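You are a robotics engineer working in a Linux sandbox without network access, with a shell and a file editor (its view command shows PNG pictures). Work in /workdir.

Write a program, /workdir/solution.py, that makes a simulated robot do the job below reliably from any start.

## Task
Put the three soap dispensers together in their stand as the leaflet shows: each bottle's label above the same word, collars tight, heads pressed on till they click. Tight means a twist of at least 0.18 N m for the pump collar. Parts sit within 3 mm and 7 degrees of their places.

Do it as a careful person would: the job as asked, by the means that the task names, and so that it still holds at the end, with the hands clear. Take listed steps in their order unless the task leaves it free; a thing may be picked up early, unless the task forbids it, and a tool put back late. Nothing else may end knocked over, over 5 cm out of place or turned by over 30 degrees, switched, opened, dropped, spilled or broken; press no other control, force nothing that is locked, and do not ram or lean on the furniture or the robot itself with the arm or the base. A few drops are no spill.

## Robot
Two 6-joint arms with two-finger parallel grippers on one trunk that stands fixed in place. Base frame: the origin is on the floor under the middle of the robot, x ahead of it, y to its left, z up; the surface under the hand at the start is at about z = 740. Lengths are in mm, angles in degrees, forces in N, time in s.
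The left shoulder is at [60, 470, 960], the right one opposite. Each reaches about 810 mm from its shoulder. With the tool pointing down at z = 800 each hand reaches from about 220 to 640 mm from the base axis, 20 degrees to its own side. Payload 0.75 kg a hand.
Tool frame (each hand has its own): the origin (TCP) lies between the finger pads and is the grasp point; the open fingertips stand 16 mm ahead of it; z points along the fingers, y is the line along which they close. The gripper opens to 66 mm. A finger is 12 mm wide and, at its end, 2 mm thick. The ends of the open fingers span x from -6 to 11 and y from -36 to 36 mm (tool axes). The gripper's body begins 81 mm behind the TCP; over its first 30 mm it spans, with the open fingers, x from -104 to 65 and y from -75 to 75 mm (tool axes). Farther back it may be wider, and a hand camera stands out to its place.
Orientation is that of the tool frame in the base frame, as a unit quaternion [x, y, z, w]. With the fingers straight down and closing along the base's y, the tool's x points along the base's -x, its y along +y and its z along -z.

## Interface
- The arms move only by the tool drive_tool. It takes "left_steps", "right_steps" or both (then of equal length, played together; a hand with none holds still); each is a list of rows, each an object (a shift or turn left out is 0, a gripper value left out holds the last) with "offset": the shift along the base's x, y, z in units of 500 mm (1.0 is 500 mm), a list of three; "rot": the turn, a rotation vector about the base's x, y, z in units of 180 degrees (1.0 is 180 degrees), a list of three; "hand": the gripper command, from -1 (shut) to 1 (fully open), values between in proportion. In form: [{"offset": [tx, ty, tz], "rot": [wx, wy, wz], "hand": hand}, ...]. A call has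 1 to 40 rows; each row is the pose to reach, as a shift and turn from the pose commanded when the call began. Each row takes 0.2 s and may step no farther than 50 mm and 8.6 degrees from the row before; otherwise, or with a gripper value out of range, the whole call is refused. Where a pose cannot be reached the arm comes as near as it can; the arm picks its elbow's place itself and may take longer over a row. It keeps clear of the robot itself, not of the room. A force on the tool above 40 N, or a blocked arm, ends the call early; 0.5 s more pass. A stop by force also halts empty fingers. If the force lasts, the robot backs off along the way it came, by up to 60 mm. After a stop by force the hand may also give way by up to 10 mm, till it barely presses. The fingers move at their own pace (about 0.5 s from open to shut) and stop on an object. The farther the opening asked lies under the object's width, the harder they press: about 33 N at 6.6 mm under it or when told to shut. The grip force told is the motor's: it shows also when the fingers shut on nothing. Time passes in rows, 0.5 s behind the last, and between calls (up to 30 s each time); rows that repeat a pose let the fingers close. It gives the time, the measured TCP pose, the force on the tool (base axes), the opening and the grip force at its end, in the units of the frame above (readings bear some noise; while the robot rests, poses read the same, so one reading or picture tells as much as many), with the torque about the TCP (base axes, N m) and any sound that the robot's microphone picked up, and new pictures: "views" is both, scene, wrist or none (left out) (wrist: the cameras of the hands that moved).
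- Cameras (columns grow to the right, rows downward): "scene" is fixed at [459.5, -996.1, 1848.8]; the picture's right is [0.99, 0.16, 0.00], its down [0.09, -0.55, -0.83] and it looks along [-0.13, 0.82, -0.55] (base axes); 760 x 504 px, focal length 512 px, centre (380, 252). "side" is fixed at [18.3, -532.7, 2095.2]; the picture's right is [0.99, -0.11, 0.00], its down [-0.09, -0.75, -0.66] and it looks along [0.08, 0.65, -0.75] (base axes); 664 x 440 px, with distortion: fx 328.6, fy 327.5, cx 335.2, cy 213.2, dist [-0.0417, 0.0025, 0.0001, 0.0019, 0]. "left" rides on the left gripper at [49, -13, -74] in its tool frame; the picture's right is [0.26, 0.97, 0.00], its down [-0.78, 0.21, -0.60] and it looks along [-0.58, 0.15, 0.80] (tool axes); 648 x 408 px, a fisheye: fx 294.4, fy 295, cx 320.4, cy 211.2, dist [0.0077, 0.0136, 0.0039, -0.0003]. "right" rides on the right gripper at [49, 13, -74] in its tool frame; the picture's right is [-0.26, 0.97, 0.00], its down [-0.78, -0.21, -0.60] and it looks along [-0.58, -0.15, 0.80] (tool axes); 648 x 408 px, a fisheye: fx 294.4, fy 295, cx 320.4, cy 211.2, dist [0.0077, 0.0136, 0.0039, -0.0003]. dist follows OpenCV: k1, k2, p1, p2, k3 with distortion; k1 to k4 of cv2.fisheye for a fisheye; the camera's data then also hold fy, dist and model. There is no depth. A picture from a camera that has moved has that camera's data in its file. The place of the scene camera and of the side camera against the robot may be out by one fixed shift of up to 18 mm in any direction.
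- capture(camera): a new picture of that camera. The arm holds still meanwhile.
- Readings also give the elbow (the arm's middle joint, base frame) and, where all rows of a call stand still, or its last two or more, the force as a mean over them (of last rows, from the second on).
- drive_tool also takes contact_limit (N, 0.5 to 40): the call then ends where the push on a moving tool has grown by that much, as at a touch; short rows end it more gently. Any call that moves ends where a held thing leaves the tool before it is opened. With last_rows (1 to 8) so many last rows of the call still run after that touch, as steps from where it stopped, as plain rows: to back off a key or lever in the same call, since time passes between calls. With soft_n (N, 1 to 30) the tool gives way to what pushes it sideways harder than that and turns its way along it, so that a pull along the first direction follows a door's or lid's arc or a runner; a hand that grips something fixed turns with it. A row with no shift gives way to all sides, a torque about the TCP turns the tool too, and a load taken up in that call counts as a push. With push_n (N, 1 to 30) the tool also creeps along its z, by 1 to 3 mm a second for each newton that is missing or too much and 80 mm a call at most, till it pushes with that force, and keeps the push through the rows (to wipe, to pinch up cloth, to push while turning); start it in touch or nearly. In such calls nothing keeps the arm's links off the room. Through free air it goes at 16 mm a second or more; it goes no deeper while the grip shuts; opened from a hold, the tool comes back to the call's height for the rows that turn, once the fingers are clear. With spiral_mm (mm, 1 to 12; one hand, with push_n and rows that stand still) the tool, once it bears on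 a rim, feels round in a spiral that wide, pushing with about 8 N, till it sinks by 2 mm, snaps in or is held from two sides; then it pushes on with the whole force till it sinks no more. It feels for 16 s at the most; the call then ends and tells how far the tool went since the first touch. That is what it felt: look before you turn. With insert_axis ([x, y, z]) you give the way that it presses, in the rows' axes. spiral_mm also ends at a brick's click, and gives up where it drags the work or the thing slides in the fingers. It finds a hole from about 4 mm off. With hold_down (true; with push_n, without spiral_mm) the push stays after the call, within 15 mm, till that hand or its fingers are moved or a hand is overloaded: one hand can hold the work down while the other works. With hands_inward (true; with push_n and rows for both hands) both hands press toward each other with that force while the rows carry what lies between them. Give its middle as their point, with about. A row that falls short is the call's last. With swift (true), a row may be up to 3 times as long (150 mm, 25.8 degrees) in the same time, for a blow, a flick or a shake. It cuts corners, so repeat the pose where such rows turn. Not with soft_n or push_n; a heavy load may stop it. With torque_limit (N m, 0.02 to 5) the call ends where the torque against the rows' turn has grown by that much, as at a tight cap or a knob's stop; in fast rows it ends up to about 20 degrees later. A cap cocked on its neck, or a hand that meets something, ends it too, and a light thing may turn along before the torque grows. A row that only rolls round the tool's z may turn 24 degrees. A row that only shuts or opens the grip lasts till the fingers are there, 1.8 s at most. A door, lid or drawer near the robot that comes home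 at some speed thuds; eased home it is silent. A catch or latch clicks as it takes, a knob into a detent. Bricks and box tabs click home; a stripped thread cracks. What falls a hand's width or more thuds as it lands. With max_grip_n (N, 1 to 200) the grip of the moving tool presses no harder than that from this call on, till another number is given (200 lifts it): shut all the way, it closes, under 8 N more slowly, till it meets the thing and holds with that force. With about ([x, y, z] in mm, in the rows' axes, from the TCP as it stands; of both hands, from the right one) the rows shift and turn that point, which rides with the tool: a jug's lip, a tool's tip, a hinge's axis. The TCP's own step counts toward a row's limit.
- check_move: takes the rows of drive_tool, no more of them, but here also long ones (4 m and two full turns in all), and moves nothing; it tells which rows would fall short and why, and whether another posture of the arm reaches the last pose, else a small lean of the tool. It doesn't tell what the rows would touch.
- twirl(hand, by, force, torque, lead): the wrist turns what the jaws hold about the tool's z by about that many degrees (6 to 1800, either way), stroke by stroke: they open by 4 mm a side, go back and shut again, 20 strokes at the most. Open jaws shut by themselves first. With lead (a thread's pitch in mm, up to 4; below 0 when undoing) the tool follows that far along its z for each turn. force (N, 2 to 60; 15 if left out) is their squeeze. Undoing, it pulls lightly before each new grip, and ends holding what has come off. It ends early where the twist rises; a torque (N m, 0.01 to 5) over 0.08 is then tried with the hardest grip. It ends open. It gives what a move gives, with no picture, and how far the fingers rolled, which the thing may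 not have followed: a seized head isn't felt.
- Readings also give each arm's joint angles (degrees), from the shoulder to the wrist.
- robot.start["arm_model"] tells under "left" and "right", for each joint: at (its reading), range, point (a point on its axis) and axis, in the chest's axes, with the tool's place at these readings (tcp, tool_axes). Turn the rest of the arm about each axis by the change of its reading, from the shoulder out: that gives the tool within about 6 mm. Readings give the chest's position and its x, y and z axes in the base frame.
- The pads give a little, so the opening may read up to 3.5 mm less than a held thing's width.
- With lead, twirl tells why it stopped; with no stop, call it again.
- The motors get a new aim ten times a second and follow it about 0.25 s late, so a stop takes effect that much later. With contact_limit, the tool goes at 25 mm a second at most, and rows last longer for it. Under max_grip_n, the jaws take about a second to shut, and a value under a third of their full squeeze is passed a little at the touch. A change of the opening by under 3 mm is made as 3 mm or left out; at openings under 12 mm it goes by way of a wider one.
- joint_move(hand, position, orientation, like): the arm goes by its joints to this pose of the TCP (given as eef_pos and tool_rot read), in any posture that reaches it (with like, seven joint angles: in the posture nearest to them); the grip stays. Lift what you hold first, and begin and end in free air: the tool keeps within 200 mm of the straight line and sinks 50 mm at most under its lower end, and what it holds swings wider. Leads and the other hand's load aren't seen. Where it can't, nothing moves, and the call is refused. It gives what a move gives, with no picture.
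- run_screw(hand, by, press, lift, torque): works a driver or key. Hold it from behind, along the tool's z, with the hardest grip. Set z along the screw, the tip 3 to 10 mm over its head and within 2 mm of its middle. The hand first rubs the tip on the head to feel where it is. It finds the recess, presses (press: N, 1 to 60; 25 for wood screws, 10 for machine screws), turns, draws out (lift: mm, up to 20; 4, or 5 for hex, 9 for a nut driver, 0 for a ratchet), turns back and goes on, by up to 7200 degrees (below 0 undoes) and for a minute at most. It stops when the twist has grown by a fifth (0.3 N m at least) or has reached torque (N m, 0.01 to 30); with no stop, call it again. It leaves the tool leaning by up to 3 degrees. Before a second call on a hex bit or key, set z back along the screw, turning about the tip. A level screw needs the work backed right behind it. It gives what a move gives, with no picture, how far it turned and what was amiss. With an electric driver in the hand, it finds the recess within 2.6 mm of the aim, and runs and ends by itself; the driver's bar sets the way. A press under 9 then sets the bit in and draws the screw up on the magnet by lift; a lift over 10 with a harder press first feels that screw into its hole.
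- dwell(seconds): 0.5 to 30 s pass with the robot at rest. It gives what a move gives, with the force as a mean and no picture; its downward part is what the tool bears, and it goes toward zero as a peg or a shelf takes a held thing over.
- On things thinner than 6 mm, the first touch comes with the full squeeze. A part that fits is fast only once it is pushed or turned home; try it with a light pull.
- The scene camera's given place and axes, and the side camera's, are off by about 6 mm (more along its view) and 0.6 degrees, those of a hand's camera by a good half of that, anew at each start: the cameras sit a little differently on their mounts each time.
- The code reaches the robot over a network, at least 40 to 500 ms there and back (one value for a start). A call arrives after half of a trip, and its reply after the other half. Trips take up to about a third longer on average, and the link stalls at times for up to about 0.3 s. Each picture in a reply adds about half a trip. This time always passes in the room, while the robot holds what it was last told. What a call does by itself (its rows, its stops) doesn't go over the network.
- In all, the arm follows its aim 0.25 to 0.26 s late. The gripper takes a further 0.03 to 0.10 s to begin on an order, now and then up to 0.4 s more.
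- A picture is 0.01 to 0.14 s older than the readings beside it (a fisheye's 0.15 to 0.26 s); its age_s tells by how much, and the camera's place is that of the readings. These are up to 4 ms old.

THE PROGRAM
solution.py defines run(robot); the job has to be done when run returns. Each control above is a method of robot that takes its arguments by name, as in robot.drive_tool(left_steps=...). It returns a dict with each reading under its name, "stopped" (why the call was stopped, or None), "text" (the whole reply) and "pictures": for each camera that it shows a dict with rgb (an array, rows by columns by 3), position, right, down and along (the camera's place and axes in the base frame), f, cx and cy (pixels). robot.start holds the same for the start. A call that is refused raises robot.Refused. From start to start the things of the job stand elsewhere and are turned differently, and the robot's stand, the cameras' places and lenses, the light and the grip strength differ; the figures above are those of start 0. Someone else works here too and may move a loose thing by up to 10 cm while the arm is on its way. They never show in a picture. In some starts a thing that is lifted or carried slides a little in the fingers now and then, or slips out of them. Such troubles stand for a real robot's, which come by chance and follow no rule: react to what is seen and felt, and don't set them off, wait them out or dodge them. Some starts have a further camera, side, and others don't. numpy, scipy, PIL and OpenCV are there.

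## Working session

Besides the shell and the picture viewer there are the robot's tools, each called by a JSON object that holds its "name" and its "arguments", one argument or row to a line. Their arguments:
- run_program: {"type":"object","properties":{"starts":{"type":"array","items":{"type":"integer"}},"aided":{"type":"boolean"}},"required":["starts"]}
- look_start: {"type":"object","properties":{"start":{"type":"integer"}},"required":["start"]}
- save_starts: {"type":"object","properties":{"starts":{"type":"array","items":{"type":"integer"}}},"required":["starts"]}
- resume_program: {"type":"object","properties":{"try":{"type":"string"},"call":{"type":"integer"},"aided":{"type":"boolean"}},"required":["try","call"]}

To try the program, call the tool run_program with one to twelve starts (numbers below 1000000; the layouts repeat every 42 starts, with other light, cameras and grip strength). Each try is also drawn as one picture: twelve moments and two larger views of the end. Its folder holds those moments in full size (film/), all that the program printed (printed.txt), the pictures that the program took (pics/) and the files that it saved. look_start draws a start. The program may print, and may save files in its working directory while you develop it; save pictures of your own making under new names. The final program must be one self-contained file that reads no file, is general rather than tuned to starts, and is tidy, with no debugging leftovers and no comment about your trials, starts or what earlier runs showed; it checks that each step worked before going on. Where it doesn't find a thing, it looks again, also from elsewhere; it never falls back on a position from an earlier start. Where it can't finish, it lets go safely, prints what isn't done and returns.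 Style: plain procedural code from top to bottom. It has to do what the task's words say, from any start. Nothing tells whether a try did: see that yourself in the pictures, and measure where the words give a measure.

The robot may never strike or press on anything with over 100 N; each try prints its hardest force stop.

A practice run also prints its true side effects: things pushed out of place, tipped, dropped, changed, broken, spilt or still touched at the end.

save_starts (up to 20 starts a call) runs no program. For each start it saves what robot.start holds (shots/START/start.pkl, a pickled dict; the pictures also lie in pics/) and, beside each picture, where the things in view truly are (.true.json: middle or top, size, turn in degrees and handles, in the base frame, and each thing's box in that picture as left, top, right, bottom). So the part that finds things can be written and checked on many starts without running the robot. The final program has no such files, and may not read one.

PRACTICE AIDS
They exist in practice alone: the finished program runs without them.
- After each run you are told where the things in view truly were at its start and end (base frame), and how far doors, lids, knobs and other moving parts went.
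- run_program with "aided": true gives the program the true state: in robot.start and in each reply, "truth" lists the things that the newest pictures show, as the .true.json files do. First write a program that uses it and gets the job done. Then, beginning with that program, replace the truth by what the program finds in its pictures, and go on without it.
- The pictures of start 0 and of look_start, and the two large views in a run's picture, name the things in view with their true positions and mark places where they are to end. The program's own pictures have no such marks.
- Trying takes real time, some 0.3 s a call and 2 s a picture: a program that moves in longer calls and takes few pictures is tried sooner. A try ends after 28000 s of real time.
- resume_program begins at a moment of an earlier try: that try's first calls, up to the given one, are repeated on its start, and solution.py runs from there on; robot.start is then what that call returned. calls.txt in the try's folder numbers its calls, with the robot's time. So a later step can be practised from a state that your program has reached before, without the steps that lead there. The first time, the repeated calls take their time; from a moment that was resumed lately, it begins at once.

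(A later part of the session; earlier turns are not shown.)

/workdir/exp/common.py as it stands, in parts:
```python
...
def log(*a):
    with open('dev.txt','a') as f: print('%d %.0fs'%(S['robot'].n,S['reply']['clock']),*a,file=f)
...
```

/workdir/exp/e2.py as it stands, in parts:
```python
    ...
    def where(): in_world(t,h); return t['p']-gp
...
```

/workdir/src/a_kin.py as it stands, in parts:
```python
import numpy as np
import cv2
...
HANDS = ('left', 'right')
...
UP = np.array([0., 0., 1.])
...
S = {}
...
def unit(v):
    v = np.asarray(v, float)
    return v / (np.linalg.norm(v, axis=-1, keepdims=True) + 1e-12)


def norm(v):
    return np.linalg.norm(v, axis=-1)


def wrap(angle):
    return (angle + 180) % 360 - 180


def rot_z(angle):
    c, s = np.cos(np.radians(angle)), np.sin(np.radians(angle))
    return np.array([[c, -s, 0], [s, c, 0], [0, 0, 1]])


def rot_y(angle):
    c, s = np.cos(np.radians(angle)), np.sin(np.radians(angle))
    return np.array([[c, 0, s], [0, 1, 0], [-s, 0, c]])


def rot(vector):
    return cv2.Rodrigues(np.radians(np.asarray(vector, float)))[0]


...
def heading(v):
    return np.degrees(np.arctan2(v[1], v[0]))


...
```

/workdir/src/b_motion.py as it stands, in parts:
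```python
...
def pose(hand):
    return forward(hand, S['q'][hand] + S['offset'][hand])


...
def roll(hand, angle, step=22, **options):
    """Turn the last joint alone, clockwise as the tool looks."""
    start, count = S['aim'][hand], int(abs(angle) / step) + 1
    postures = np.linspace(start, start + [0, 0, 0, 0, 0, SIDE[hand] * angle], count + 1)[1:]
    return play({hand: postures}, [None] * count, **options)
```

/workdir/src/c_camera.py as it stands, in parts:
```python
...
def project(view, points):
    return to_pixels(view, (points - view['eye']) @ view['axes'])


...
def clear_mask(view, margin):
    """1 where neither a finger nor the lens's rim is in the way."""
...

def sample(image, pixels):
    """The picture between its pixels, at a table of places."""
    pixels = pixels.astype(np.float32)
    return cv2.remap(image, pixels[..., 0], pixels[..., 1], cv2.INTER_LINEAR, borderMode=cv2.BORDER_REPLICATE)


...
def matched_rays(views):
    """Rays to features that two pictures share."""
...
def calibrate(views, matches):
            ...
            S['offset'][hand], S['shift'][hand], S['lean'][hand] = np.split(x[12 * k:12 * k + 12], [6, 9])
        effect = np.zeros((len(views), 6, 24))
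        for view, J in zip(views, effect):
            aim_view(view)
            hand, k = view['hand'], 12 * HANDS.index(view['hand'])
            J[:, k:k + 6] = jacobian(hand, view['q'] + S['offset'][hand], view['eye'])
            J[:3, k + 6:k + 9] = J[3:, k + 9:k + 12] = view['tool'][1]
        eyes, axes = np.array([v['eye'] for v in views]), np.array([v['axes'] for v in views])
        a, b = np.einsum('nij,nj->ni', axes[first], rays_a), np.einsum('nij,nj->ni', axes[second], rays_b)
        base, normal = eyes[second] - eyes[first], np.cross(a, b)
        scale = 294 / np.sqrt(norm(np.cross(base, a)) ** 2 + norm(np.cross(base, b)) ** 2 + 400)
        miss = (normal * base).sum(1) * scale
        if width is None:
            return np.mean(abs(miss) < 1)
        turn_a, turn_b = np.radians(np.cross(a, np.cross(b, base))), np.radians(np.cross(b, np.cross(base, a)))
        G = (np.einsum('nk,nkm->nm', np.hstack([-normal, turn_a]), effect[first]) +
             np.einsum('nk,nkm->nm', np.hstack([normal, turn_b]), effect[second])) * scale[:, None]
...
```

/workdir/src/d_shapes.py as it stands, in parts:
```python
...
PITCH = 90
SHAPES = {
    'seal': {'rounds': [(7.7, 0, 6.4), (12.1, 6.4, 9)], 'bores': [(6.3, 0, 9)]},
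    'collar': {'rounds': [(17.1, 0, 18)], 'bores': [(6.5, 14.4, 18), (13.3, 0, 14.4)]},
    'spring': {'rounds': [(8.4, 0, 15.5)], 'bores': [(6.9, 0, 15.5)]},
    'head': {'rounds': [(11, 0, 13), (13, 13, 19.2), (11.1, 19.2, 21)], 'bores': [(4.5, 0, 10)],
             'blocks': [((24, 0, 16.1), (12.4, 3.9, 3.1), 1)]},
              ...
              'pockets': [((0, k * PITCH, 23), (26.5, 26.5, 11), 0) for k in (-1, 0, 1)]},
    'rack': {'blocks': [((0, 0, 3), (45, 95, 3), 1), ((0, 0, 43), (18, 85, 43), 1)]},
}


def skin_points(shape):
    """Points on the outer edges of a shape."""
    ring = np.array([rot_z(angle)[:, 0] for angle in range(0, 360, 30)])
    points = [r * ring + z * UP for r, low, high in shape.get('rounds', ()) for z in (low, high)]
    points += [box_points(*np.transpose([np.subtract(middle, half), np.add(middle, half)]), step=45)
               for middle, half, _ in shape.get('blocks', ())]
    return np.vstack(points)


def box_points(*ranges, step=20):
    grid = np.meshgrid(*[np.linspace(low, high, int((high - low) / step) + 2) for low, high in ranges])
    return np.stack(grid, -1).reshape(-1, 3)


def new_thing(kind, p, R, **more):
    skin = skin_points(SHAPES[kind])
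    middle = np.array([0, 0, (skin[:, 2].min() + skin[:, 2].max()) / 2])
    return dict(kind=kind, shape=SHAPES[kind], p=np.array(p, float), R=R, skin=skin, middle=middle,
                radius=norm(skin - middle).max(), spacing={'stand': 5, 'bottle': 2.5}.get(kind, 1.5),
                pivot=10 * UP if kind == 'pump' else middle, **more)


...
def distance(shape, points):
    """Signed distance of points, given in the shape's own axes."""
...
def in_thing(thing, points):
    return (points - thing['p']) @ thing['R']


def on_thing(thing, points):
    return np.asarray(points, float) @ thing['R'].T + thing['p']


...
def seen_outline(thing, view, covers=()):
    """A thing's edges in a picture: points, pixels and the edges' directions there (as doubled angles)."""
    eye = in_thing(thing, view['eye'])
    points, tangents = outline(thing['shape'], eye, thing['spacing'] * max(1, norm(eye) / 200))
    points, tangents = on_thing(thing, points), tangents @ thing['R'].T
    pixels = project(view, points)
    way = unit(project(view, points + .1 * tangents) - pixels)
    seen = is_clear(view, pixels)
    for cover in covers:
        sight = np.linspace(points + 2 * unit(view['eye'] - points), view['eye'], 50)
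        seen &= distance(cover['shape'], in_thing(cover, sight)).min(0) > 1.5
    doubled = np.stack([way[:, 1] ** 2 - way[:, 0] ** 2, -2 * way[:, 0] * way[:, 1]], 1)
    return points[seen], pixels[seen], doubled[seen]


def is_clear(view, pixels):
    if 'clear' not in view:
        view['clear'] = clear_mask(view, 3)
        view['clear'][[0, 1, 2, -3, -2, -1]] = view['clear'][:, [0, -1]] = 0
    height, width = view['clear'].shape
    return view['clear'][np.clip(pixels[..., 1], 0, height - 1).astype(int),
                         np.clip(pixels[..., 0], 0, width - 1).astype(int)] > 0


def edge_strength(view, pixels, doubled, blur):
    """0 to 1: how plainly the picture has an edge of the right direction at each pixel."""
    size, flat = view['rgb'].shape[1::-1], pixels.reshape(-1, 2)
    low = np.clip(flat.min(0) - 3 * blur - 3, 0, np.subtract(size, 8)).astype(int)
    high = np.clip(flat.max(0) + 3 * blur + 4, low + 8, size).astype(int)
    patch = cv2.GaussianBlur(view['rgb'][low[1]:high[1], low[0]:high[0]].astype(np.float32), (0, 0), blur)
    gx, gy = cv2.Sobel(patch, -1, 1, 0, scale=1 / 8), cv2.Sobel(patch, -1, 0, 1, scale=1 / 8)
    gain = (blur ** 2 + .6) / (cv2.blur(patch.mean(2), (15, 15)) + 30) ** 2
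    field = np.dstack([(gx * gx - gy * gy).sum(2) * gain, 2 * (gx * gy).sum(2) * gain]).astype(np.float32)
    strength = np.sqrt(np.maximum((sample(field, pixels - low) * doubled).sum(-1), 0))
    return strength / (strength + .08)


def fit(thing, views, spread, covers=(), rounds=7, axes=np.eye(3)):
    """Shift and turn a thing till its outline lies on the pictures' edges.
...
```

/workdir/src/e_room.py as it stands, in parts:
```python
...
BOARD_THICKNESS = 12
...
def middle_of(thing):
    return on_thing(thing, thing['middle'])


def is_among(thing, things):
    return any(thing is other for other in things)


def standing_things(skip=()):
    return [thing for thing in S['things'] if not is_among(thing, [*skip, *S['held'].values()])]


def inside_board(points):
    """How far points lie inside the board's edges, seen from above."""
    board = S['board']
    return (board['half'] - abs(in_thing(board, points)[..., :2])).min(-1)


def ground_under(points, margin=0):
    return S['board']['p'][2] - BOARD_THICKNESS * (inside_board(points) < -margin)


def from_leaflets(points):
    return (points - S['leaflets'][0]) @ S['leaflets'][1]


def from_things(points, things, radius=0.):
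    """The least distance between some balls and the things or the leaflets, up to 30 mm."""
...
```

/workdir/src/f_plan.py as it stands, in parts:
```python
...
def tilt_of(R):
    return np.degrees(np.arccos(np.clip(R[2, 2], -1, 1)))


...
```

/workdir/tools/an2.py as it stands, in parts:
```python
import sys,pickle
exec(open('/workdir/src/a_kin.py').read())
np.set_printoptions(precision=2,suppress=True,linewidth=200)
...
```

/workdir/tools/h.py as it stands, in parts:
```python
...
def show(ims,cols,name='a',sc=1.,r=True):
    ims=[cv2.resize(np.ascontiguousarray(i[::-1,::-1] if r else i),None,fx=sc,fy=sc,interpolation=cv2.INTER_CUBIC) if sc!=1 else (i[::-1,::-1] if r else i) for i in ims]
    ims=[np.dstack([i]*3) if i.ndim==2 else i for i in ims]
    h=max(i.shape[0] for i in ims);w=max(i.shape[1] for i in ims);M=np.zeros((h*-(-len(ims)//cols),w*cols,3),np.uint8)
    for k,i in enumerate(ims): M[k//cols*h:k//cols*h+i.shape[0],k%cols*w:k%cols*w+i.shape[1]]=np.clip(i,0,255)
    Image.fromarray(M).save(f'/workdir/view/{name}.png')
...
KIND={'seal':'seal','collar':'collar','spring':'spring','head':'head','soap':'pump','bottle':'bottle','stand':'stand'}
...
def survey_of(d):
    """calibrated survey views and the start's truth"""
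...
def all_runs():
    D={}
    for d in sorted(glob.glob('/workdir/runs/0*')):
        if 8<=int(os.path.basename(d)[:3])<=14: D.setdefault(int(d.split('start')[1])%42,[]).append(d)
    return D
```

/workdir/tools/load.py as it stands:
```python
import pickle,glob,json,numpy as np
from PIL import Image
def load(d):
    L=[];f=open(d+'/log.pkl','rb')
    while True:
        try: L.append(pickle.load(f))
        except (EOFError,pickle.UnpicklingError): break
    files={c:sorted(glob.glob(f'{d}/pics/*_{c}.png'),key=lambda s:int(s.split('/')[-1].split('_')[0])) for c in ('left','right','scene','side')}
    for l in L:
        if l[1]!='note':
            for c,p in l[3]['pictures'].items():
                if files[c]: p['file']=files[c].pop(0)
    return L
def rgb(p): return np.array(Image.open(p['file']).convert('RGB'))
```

View /workdir/view/a.png

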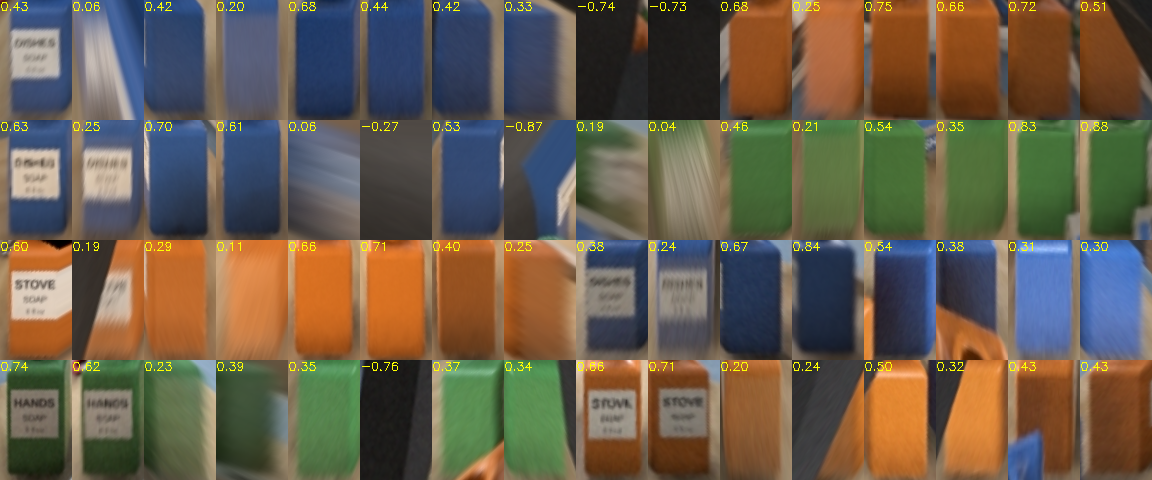

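```bash
cd /workdir; git init -q . 2>/dev/null; printf 'runs\nshots\npics\nview\nstart0\n__pycache__\n*.pkl\n' > .gitignore; git add -A >/dev/null 2>&1; git commit -qm base 2>/dev/null
cat > src/g_find.py <<'EOF'


# ---------------------------------------------------------------- finding things by their colours

# Logarithms of red over green, of blue over green and of brightness, all against the board's wood.
PALETTE = {'wood': (0, 0, -.1), 'table': (-.29, .35, 0), 'grey': (-.11, .2, -.2), 'black': (-.08, .17, -1.2),
           'brown': (.17, -.06, -.85), 'red': (.62, .07, -.9), 'blue': (-.5, .66, -.55), 'green': (-.58, -.3, -.3),
           'orange': (.43, -.6, -.4)}
COLOURS = ('blue', 'green', 'orange')
LOOKS = {'seal': ('red',), 'head': ('black',), 'collar': ('grey', 'black'), 'spring': ('grey',), 'pump': ('grey',)}
CELL = 2.5
AREA = np.stack(np.meshgrid(np.arange(170, 760, CELL), np.arange(-680, 860, CELL), [0.], indexing='ij'), -1)[:, :, 0]


def learn_wood(views):
    """The wood's colour in each hand's camera."""
    middle = box_points((340, 460), (-200, 450), (752, 752), step=8)
    for hand in HANDS:
        seen = [(view, project(view, middle)) for view in views if view['hand'] == hand]
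        S['wood'][hand] = np.median(np.vstack([sample(view['rgb'], pixels[None])[0][is_clear(view, pixels)]
                                               for view, pixels in seen]), 0)


def colour_map(view):
    """For each pixel, the nearest colour's place in the palette."""
    if 'colours' not in view:
        soft = cv2.GaussianBlur(view['rgb'].astype(np.float32), (0, 0), .8)
        logs = np.log((soft + 8) / (S['wood'][view['hand']] + 8)) @ [[1, 0, 0], [-1, -1, .2], [0, 1, 0]]
        palette = np.array(list(PALETTE.values())) * [1, 1, .2]
        view['colours'] = (logs @ palette.T - (palette ** 2).sum(1) / 2).argmax(2).astype(np.uint8)
    return view['colours']


def coloured(places, names):
    return np.isin(places, [list(PALETTE).index(name) for name in names])


def paint(image, thing, view, corner=(0, 0)):
    for piece in thing['pieces']:
        pixels = (project(view, on_thing(thing, piece)) - corner) * 4
        cv2.fillConvexPoly(image, cv2.convexHull(pixels.round().astype(np.int32)), 1, shift=2)
    return image


def open_map(view, known):
    """The colours where neither the fingers nor known things are in the way, and -1 elsewhere."""
    hidden = np.zeros(view['rgb'].shape[:2], np.uint8)
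    for thing in known:
        if (on_thing(thing, thing['skin']) - view['eye']).dot(view['axes'][:, 2]).min() > -20:
            paint(hidden, thing, view)
    return np.where(clear_map(view) > cv2.dilate(hidden, np.ones((5, 5))), colour_map(view).astype(np.int8), -1)


def votes(views, points, known=()):
    """For each colour, the share of the pictures that show it at these points; near ones count most."""
    tally = np.zeros((*points.shape[:-1], len(PALETTE) + 1))
    for view in views:
        places = pixel_values(open_map(view, known), project(view, points))
        weight = (250 / np.maximum(norm(points - view['eye']), 250)) ** 3
        tally += weight[..., None] * (places[..., None] % tally.shape[-1] == np.arange(tally.shape[-1]))
    shares = tally[..., :-1] / (tally[..., :-1].sum(-1, keepdims=True) + .15)
    return dict(zip(PALETTE, np.moveaxis(shares, -1, 0)))


def find_box(merit, half, yaws, level):
    """Place and axes of the rectangle that has the most merit inside it and the least around it."""
    size, best = max(merit.shape) + 100, (-np.inf,)
    for yaw in yaws:
        to_map = cv2.getRotationMatrix2D((size / 2, size / 2), yaw, 1)
        to_map[:, 2] += (np.array(merit.shape[::-1]) - size) / 2
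        turned = cv2.warpAffine(merit.astype(np.float32), to_map, (size, size), flags=cv2.WARP_INVERSE_MAP + 1)
        inner, outer = (cv2.boxFilter(turned, -1, [int(h / CELL + rim) * 2 + 1 for h in half[::-1]], normalize=False)
                        for rim in (0, 4))
        _, most, _, place = cv2.minMaxLoc(2 * inner - outer)
        if most > best[0]:
            best = most, AREA[0, 0] + [*(to_map @ [*place, 1])[::-1] * CELL, level], rot_z(yaw)
    return best[1:]


def best_views(views, point, known=(), count=5):
    """The nearest pictures that show a point."""
    def remoteness(view):
        sight = np.linspace(point, view['eye'], 40)[2:]
        hidden = not is_clear(view, project(view, point)) or from_things(sight, known) < 0
        return norm(view['eye'] - point) + 1000 * hidden
    ranked = sorted((remoteness(view), k) for k, view in enumerate(views))
    return [views[k] for far, k in ranked[:count] if far < 700]


def find_board(views):
    wood = votes(views, AREA + 752 * UP)['wood']
    p, R = find_box(wood - .5, SHAPES['board']['blocks'][0][1][:2], np.arange(-8, 8.1, .5), 752)
    S['board'] = fit(new_thing('board', p, R), views, [3, 3, 3, 0, 0, .3])


def find_leaflets(views, matches):
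    """The leaning plane on which most of the features behind the board lie."""
    first, second, rays_a, rays_b = matches
    eyes, axes = np.array([view['eye'] for view in views]), np.array([view['axes'] for view in views])
    a, b = np.einsum('nij,nj->ni', axes[first], rays_a), np.einsum('nij,nj->ni', axes[second], rays_b)
    base, normal = eyes[second] - eyes[first], np.cross(a, b)
    points = eyes[first] + a * ((np.cross(base, b) * normal).sum(1) / (norm(normal) ** 2 + 1e-9))[:, None]
    points = points[(norm(normal) > .15) & (abs((unit(normal) * base).sum(1)) < 2) & (points[:, 2] > 770)]
    back = on_thing(S['board'], [175, 0, -BOARD_THICKNESS])
    planes = [(back + [offset, 0, 0], rot_z(yaw) @ rot_y(-60) @ UP)
              for offset in range(10, 110, 2) for yaw in np.arange(-6, 6.1, .5)]
    S['leaflets'] = max(planes, key=lambda plane: np.exp(-((points - plane[0]) @ plane[1] / 3) ** 2).sum())


def find_stand(views, known):
    """The stand, with its x axis toward the words, and the colour of each pocket's word."""
    level = S['board']['p'][2]
    seen = votes(views, AREA + (level + 18) * UP, known)
    merit = (seen['grey'] + seen['black'] - .3) * (from_leaflets(AREA + level * UP) > 0)
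    stand = new_thing('stand', *find_box(merit, (40, 135), range(-90, 90, 2), level))
    stand = fit(stand, best_views(views, middle_of(stand), known, 7), [4, 4, 1.5, 0, 0, 1.5], known)
    tags = np.array([box_points((32, 35), (k * PITCH - 15, k * PITCH + 15), (34, 34), step=3) for k in (-1, 0, 1)])
    sides = []
    for turned in (stand, dict(stand, R=stand['R'] @ rot_z(180))):
        seen = votes(views, on_thing(turned, tags), known)
        sides += [dict(turned, colours=order, words=np.mean([seen[name][k].mean() for k, name in enumerate(order)]))
                  for order in itertools.permutations(COLOURS)]
    stand = max(sides, key=lambda side: side['words'])
    return [stand] if stand['score'] > .35 and stand['words'] > .15 else []


def find_rack(views, known):
    level = S['board']['p'][2]
    merit = (votes(views, AREA + (level + 4) * UP, known)['brown'] - .3) * (inside_board(AREA) > -25)
    rack = new_thing('rack', *find_box(merit, (45, 95), range(-90, 90, 2), level))
    rack = fit(rack, best_views(views, middle_of(rack), known, 7), [5, 4, 1, 0, 0, 2], known)
    return [rack] if rack['score'] > .25 else []


def find_racked_pumps(views, known):
    pumps = []
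    for rack in of_kind('rack', known):
        for hole in on_thing(rack, [[0, -55, 86], [0, 0, 86], [0, 55, 86]]):
            if all(norm(pump['p'] - hole) > 20 for pump in of_kind('pump', known)):
                pumps.append(fit(new_thing('pump', hole, np.eye(3)), best_views(views, hole + 15 * UP),
                                 [2.5, 2.5, 1.5, 0, 0, 0], known))
    return [pump for pump in pumps if pump['score'] > .4]


def at_rest(thing, spot, R):
    """A copy of a thing, turned so and resting on the ground with its middle over a spot."""
    thing = dict(thing, R=R, p=spot - R @ thing['middle'])
    skin = on_thing(thing, thing['skin'])
    return dict(thing, p=thing['p'] + (ground_under(skin) - skin[:, 2]).max() * UP)


def overlap(thing, windows):
    """How well a thing's silhouette matches the patches of its colour, from 0 to 1."""
    both, either = 0, 1
    for view, corner, shown, open_ in windows:
        drawn = (paint(np.zeros(shown.shape, np.uint8), thing, view, corner) > 0) & open_
        both, either = both + (drawn & shown).sum(), either + (drawn | shown).sum()
    return both / either


def windows_round(thing, views, known, names):
    windows = []
    for view in views:
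        middle, reach = project(view, middle_of(thing)), 330 * thing['radius'] / norm(view['eye'] - middle_of(thing))
        low, high = (np.maximum(middle + side * (reach + 4), 0).astype(int) for side in (-1, 1))
        places = open_map(view, known)[low[1]:high[1], low[0]:high[0]]
        if places.size:
            windows.append((view, low, coloured(places, names), places >= 0))
    return windows


def find_pose(kind, spot, views, known, names, tilts):
    """The pose, of those leaning by one of the tilts, that best explains what the pictures show at a spot."""
    thing = at_rest(new_thing(kind, spot, np.eye(3)), spot, np.eye(3))
    views = best_views(views, middle_of(thing), known)
    windows, random = windows_round(thing, views, known, names), np.random.default_rng(0)
    spins = {'bottle': range(0, 90, 18), 'head': range(0, 360, 24)}.get(kind, [0])
    best = dict(thing, merit=0, score=0)
    for tilt in tilts if windows else ():
        frames = [rot_z(yaw) @ rot_y(tilt) @ rot_z(spin) for yaw in range(0, 360 if tilt % 180 else 1, 20)
                  for spin in spins]
        guess = max((at_rest(thing, spot, R) for R in frames), key=lambda pose: overlap(pose, windows))
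        match, lean = overlap(guess, windows), bool(tilt % 180)
        for size in np.geomspace(.2, .03, 120 if lean else 40):
            turn = rot(random.normal(0, 70 * size, 3) * [lean, lean, 1])
            other = at_rest(thing, middle_of(guess) + random.normal(0, size * thing['radius'], 3), turn @ guess['R'])
            match, guess = max((match, guess), (overlap(other, windows), other), key=lambda pair: pair[0])
        if match > max(.25, best['merit']):
            guess = fit(guess, views, [2.5, 2.5, 1.5, 4 * lean, 4 * lean, 4 * (lean or len(spins) > 1)], known)
            guess['merit'] = guess['score'] * overlap(guess, windows)
            best = max(best, guess, key=lambda pose: pose['merit'])
    return best


def peaks(merit, blur, least, count):
    smooth = cv2.GaussianBlur(merit, (0, 0), blur / CELL)
    tops = (smooth == ndimage.maximum_filter(smooth, int(4 * blur / CELL) + 1)) & (smooth > least)
    return AREA[tops][np.argsort(-smooth[tops])][:count]


def read_label(bottle, views):
    """Add what pictures show of the four faces, and turn the bottle's x axis to the likeliest label."""
    patch, frame = box_points((25, 25), (-13, 13), (42, 70), step=5), box_points((25, 25), (-13, 13), (14, 26), step=5)
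    evidence = np.array(bottle.get('label', np.zeros(4)))
    for face in range(4):
        turned = dict(bottle, R=bottle['R'] @ rot_z(90 * face))
        for view in views:
            facing = unit(view['eye'] - on_thing(turned, [25, 0, 55])) @ turned['R'][:, 0]
            inner, outer = (pixel_values(open_map(view, ()), project(view, on_thing(turned, points)))
                            for points in (patch, frame))
            if facing > .15:
                white = coloured(inner, ('grey', 'table', 'wood')).mean() * coloured(outer, [bottle['colour']]).mean()
                evidence[face] += facing * (white ** 2 - coloured(inner, [bottle['colour']]).mean() ** 2)
    face = evidence.argmax()
    bottle.update(R=bottle['R'] @ rot_z(90 * face), label=np.roll(evidence, -face))


def label_known(bottle):
    return bottle['label'][0] - bottle['label'][1:].max() > .15


def find_bottles(views, known):
    found, level = [], S['board']['p'][2]
    wanted = [colour for colour in COLOURS if all(thing.get('colour') != colour for thing in known)]
    seen = [votes(views, AREA + (level + height) * UP, known) for height in (12, 35, 60) if wanted]
    for colour in wanted:
        merit = np.mean([layer[colour] ** 3 for layer in seen], 0) * (from_leaflets(AREA + (level + 60) * UP) > 0)
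        for spot in peaks(merit, 15, .12, 1):
            others = [thing for thing in known if thing['kind'] in ('stand', 'rack')]
            bottle = find_pose('bottle', spot, views, others, [colour], [0])
            if bottle['merit'] < .4:
                bottle = find_pose('bottle', spot, views, others, [colour], [0, 20, 45, 90])
            if bottle['merit'] > .2:
                found.append(dict(bottle, colour=colour))
                read_label(found[-1], views)
    return found


def find_small_parts(views, known):
    """Seals, collars, springs, heads and pumps that lie about, as many as are missing."""
    points = AREA + (ground_under(AREA, 8) + 7)[..., None] * UP
    seen, found = votes(views, points, known), []
    on_table = (from_leaflets(points) > 0) & (inside_board(AREA) > -170) & (in_thing(S['board'], AREA)[..., 0] > -215)
    spots = [(spot, ['seal']) for spot in peaks(seen['red'] * on_table, 6, .2, 6)]
    spots += [(spot, ['collar', 'head', 'spring', 'pump'])
              for spot in peaks((seen['grey'] + seen['black']) ** 2 * on_table, 6, .15, 16)]
    for tilts, least in (([0], None), ([0, 25, 55, 90, 125, 180], .18)):
        for spot, kinds in spots:
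            kinds = [kind for kind in kinds if len(of_kind(kind, known + found)) < 3 and (kind != 'pump' or least)]
            if kinds and from_things(spot[None] + (ground_under(spot) + 7) * UP, known + found) > 4:
                part = max((find_pose(kind, spot, views, known + found, LOOKS[kind], tilts) for kind in kinds),
                           key=lambda pose: pose['merit'])
                if 'debug' in S: S['debug'].append((spot, len(tilts), part))
                if part['merit'] > (least or .36):
                    found.append(part)
    return found


def find_missing(views):
    """Add to the known things those that the pictures show."""
    things = S['things']
    things += find_bottles(views, things)
    for kind, finder in (('stand', find_stand), ('rack', find_rack)):
        things += [] if of_kind(kind) else finder(views, things)
    things += find_racked_pumps(views, things)
    things += find_small_parts(views, things) if any(len(of_kind(kind)) < 3 for kind in LOOKS) else []
EOF
python - <<'EOF'
import re
def sub(p,a,b,n=1):
    s=open(p).read(); assert a in s,(p,a); open(p,'w').write(s.replace(a,b,n))
sub('src/a_kin.py',"import numpy as np","import itertools\n\nimport numpy as np")
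sub('src/d_shapes.py',"""    'rack': {'blocks': [((0, 0, 3), (45, 95, 3), 1), ((0, 0, 43), (18, 85, 43), 1)]},
""","""    'rack': {'blocks': [((0, 0, 3), (45, 95, 3), 1), ((0, 0, 43), (18, 85, 43), 1)]},
    'board': {'blocks': [((0, 0, -6), (175, 440, 6), 1)]},
""")
sub('src/d_shapes.py','''    """Points on the outer edges of a shape."""
''','''    """Points on the outer edges of each piece of a shape."""
''')
sub('src/d_shapes.py',"""    points = [r * ring + z * UP for r, low, high in shape.get('rounds', ()) for z in (low, high)]
    points += [box_points(*np.transpose([np.subtract(middle, half), np.add(middle, half)]), step=45)
               for middle, half, _ in shape.get('blocks', ())]
    return np.vstack(points)
""","""    pieces = [np.vstack([r * ring + low * UP, r * ring + high * UP]) for r, low, high in shape.get('rounds', ())]
    return pieces + [box_points(*np.transpose([np.subtract(middle, half), np.add(middle, half)]), step=45)
                     for middle, half, _ in shape.get('blocks', ())]
""")
sub('src/d_shapes.py',"""    skin = skin_points(SHAPES[kind])
""","""    pieces = skin_points(SHAPES[kind])
    skin = np.vstack(pieces)
""")
sub('src/d_shapes.py',"skin=skin, middle=middle,\n                radius=norm(skin - middle).max(), spacing={'stand': 5, 'bottle': 2.5}.get(kind, 1.5),","pieces=pieces, skin=skin, middle=middle,\n                radius=norm(skin - middle).max(), spacing={'board': 12, 'stand': 5, 'rack': 5, 'bottle': 2.5}.get(kind, 1.5),")
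sub('src/d_shapes.py',"""    for cover in covers:
        sight = np.linspace(points + 2 * unit(view['eye'] - points), view['eye'], 50)
        seen &= distance(cover['shape'], in_thing(cover, sight)).min(0) > 1.5
""","""    line = np.linspace(middle_of(thing), view['eye'], 30)
    for cover in covers:
        if distance(cover['shape'], in_thing(cover, line)).min() < thing['radius'] + 8 and len(points):
            sight = np.linspace(points + 2 * unit(view['eye'] - points), view['eye'], 50)
            seen &= distance(cover['shape'], in_thing(cover, sight)).min(0) > 1.5
""")
s=open('src/d_shapes.py').read(); a=s.index("def is_clear"); b=s.index("def edge_strength")
s=s[:a]+s[b:]; open('src/d_shapes.py','w').write(s)
sub('src/c_camera.py',"def sample(image, pixels):",'''def clear_map(view):
    if 'clear' not in view:
        view['clear'] = clear_mask(view, 3)
        view['clear'][[0, 1, 2, -3, -2, -1]] = view['clear'][:, [0, -1]] = 0
    return view['clear']


def pixel_values(image, pixels):
    height, width = image.shape
    return image[np.clip(pixels[..., 1] + .5, 0, height - 1).astype(int),
                 np.clip(pixels[..., 0] + .5, 0, width - 1).astype(int)]


def is_clear(view, pixels):
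    return pixel_values(clear_map(view), pixels) > 0


def sample(image, pixels):''')
sub('src/e_room.py',"""    board = S['board']
    return (board['half'] - abs(in_thing(board, points)[..., :2])).min(-1)""","""    return (SHAPES['board']['blocks'][0][1] - abs(in_thing(S['board'], points)))[..., :2].min(-1)""")
sub('src/e_room.py',"def standing_things(","""def of_kind(kind, things=None):
    return [thing for thing in (S['things'] if things is None else things) if thing['kind'] == kind]


def standing_things(""")
EOF
cat > tools/t4.py <<'EOF'
exec(open('/workdir/tools/h.py').read())
D=all_runs(); ks=[int(a) for a in sys.argv[1:]] or sorted(D)
for k in ks:
    V,T=survey_of(D[k][-1]); S['wood']={}; t0=time.process_time(); learn_wood(V); find_board(V); b=S['board']; t1=time.process_time()
    w=votes(V,AREA+b['p'][2]*UP)['wood']>.5; w=ndimage.binary_opening(w,iterations=2); lab,n=ndimage.label(w); m=lab==lab[tuple(((b['p']-AREA[0,0])[:2]/CELL).astype(int))] 
    m=lab==np.bincount(lab[abs(inside_board(AREA)-100)<60],minlength=2)[1:].argmax()+1
    r=cv2.minAreaRect(AREA[m][:,:2].astype(np.float32))
    f=D[k][-1]+'/matches.pkl'
    if not os.path.exists(f): pickle.dump(matched_rays(V),open(f,'wb'))
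    find_leaflets(V,pickle.load(open(f,'rb'))); lf=S['leaflets']
    print(k,b['p'],'%.1f %.2f'%(heading(b['R'][:,0]),b['score']),np.array(sorted(r[1])),'leaf %.0f %.1f'%(lf[0][0]-b['p'][0]-175,heading(-lf[1])),'%.1fs'%(t1-t0),flush=True)
EOF
python tools/t4.py
```

```text
0 [443.11 199.21 748.56] 0.4 0.56 [346.99 879.48] leaf 52 1.0 4.4s
1 [449.42 181.7  752.68] 0.3 0.59 [348.42 880.03] leaf 42 0.5 4.0s
2 [458.28 141.82 751.98] -0.5 0.66 [347.81 877.97] leaf 32 0.5 4.2s
3 [443.35 -18.93 749.69] -0.2 0.60 [349.85 887.82] leaf 52 -0.5 4.4s
4 [461.65 205.62 752.88] -1.5 0.59 [350.14 881.51] leaf 40 -1.0 4.7s
5 [404.81 -73.25 751.46] -1.2 0.60 [350.79 879.26] leaf 40 -0.5 4.4s
6 [410.11 -30.6  751.75] -1.6 0.61 [349.57 879.17] leaf 26 -0.0 4.4s
7 [447.6  160.25 751.52] -1.1 0.58 [348.97 877.96] leaf 40 -0.0 4.3s
8 [442.06 180.57 751.97] 0.5 0.53 [349.09 878.89] leaf 44 0.5 4.6s
10 [458.65 194.16 754.92] 1.6 0.59 [349.69 878.17] leaf 24 1.0 4.4s
11 [412.01  78.71 752.3 ] -1.3 0.62 [349.3  879.15] leaf 34 -0.0 4.0s
12 [458.87 221.7  755.01] -2.6 0.61 [350.04 882.33] leaf 32 -0.0 5.5s
13 [440.15  76.68 750.02] 0.3 0.60 [348.85 878.04] leaf 48 -0.0 4.3s
15 [460.03 176.19 749.66] 0.2 0.58 [347.78 879.88] leaf 30 -0.0 4.2s
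17 [403.68 -43.55 751.47] 1.7 0.55 [349.3  882.11] leaf 42 0.5 4.0s
18 [455.34 178.92 749.17] -0.6 0.59 [349.93 878.  ] leaf 34 -0.0 4.9s
21 [461.74  44.25 749.69] 0.0 0.56 [347.5 877.5] leaf 30 1.0 4.6s
22 [495.68 213.62 750.41] 1.4 0.59 [349.76 878.97] leaf 38 -0.0 5.1s
24 [441.65 260.66 747.85] 0.0 0.58 [347.5 882.5] leaf 54 0.5 4.3s
28 [450.51  83.5  751.17] 1.3 0.62 [351.77 880.41] leaf 44 0.5 4.8s
29 [447.55 177.16 751.24] 0.5 0.60 [349.04 881.05] leaf 40 -0.0 4.9s
30 [505.47 120.35 748.17] -1.8 0.60 [348.57 876.61] leaf 40 -0.0 4.2s
31 [447.07 -35.51 751.41] 0.2 0.60 [349.94 876.04] leaf 46 0.5 4.9s
32 [460.45 165.59 752.47] 0.2 0.60 [347.5 880. ] leaf 34 -0.0 4.3s
33 [506.41 134.58 750.49] -0.2 0.61 [349.17 878.29] leaf 48 -0.5 4.5s
35 [460.97 151.57 750.96] -2.1 0.62 [348.58 878.56] leaf 32 -0.0 4.2s
36 [442.64  63.76 751.13] 0.8 0.60 [348.33 880.2 ] leaf 48 -0.0 4.4s
37 [457.73 -67.57 750.6 ] 0.8 0.61 [350.28 878.99] leaf 40 -0.0 3.6s
39 [461.56 205.14 757.02] 0.9 0.59 [350.16 880.5 ] leaf 26 0.5 4.9s
40 [451.87  84.4  752.39] 0.5 0.62 [347.66 878.75] leaf 38 -0.0 4.7s
41 [419.19  93.16 753.66] -2.0 0.66 [349.73 879.84] leaf 28 0.5 5.1s
```

```bash
cd /workdir; cat > tools/t5.py <<'EOF'
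exec(open('/workdir/tools/h.py').read())
D=all_runs(); ks=[int(a) for a in sys.argv[1:]] or sorted(D)
def kind_of(t): return [v for n,v in KIND.items() if n in t['name']][0]
for k in ks:
    d=D[k][-1]; V,T=survey_of(d); S['wood']={}; learn_wood(V); t0=time.process_time()
    f=d+'/room.pkl'
    if os.path.exists(f): S.update(pickle.load(open(f,'rb')))
    else: find_board(V); find_leaflets(V,pickle.load(open(d+'/matches.pkl','rb'))); pickle.dump({k:S[k] for k in ('board','leaflets')},open(f,'wb'))
    S['things']=[]; S['debug']=[]; t0=time.process_time(); find_missing(V); t1=time.process_time()
    T=[t for t in T if 'leaflet' not in t['name'] and 'board' not in t['name']]
    pickle.dump({k:S[k] for k in ('board','leaflets','things','offset','shift','lean','mount')},open('/tmp/scene%d.pkl'%k,'wb'))
    out=[]; 
    for t in T:
        c=[u for u in S['things'] if u['kind']==kind_of(t)]
        u=min(c,key=lambda u:norm(middle_of(u)-t['centre']),default=None)
        if u is None or norm((middle_of(u)-t['centre'])[:2])>28: out.append('MISSED %s %s tilt %s'%(t['name'],t['centre'],t['tilt'])); continue
        yaw=wrap(heading(u['R'][:,0])+90-(t['yaw'] or 0))
        if u['kind'] in('bottle','stand','head') and not t['tilt'] and abs(yaw)>6 or abs(tilt_of(u['R'])-(t['tilt'] or 0))>4 or t['tilt'] or u['kind']=='bottle' and not label_known(u): out.append('%s yaw %.0f tilt %.0f/%s %.2f %s'%(u['kind'],yaw,tilt_of(u['R']),t['tilt'],u['score'],u.get('label','')))
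    print(k,'%.0fs'%(t1-t0),len(S['things']),*['%s:%s'%(n[:2],','.join('%.0f'%(100*u.get('merit',u['score'])) for u in of_kind(n))) for n in ('stand','rack','bottle','pump','seal','collar','spring','head')],'w%.2f'%of_kind('stand')[0]['words'] if of_kind('stand') else '',''.join(c[0] for c in of_kind('stand')[0]['colours']) if of_kind('stand') else '',flush=True)
    for o in out: print('     ',o)
    if len(S['things'])<20:
        for spot,n,p in S['debug']:
            if not is_among(p,S['things']): print('       rejected',spot[:2],n,p['kind'],'%.2f %.2f tilt %.0f'%(p['merit'],p['score'],tilt_of(p['R'])))
EOF
(python tools/t5.py 0 1 2 3 4 5 6 7 8 10 11 12 13 15 17 > /tmp/a.txt 2>&1 & python tools/t5.py 18 21 22 24 28 29 30 31 32 33 35 36 37 39 40 41 > /tmp/b.txt 2>&1; wait); cat /tmp/a.txt /tmp/b.txt
```

```text
Still running in the background as job /tmp/bash_jobs.1000/4642b7c4162f (pid 5449).
```

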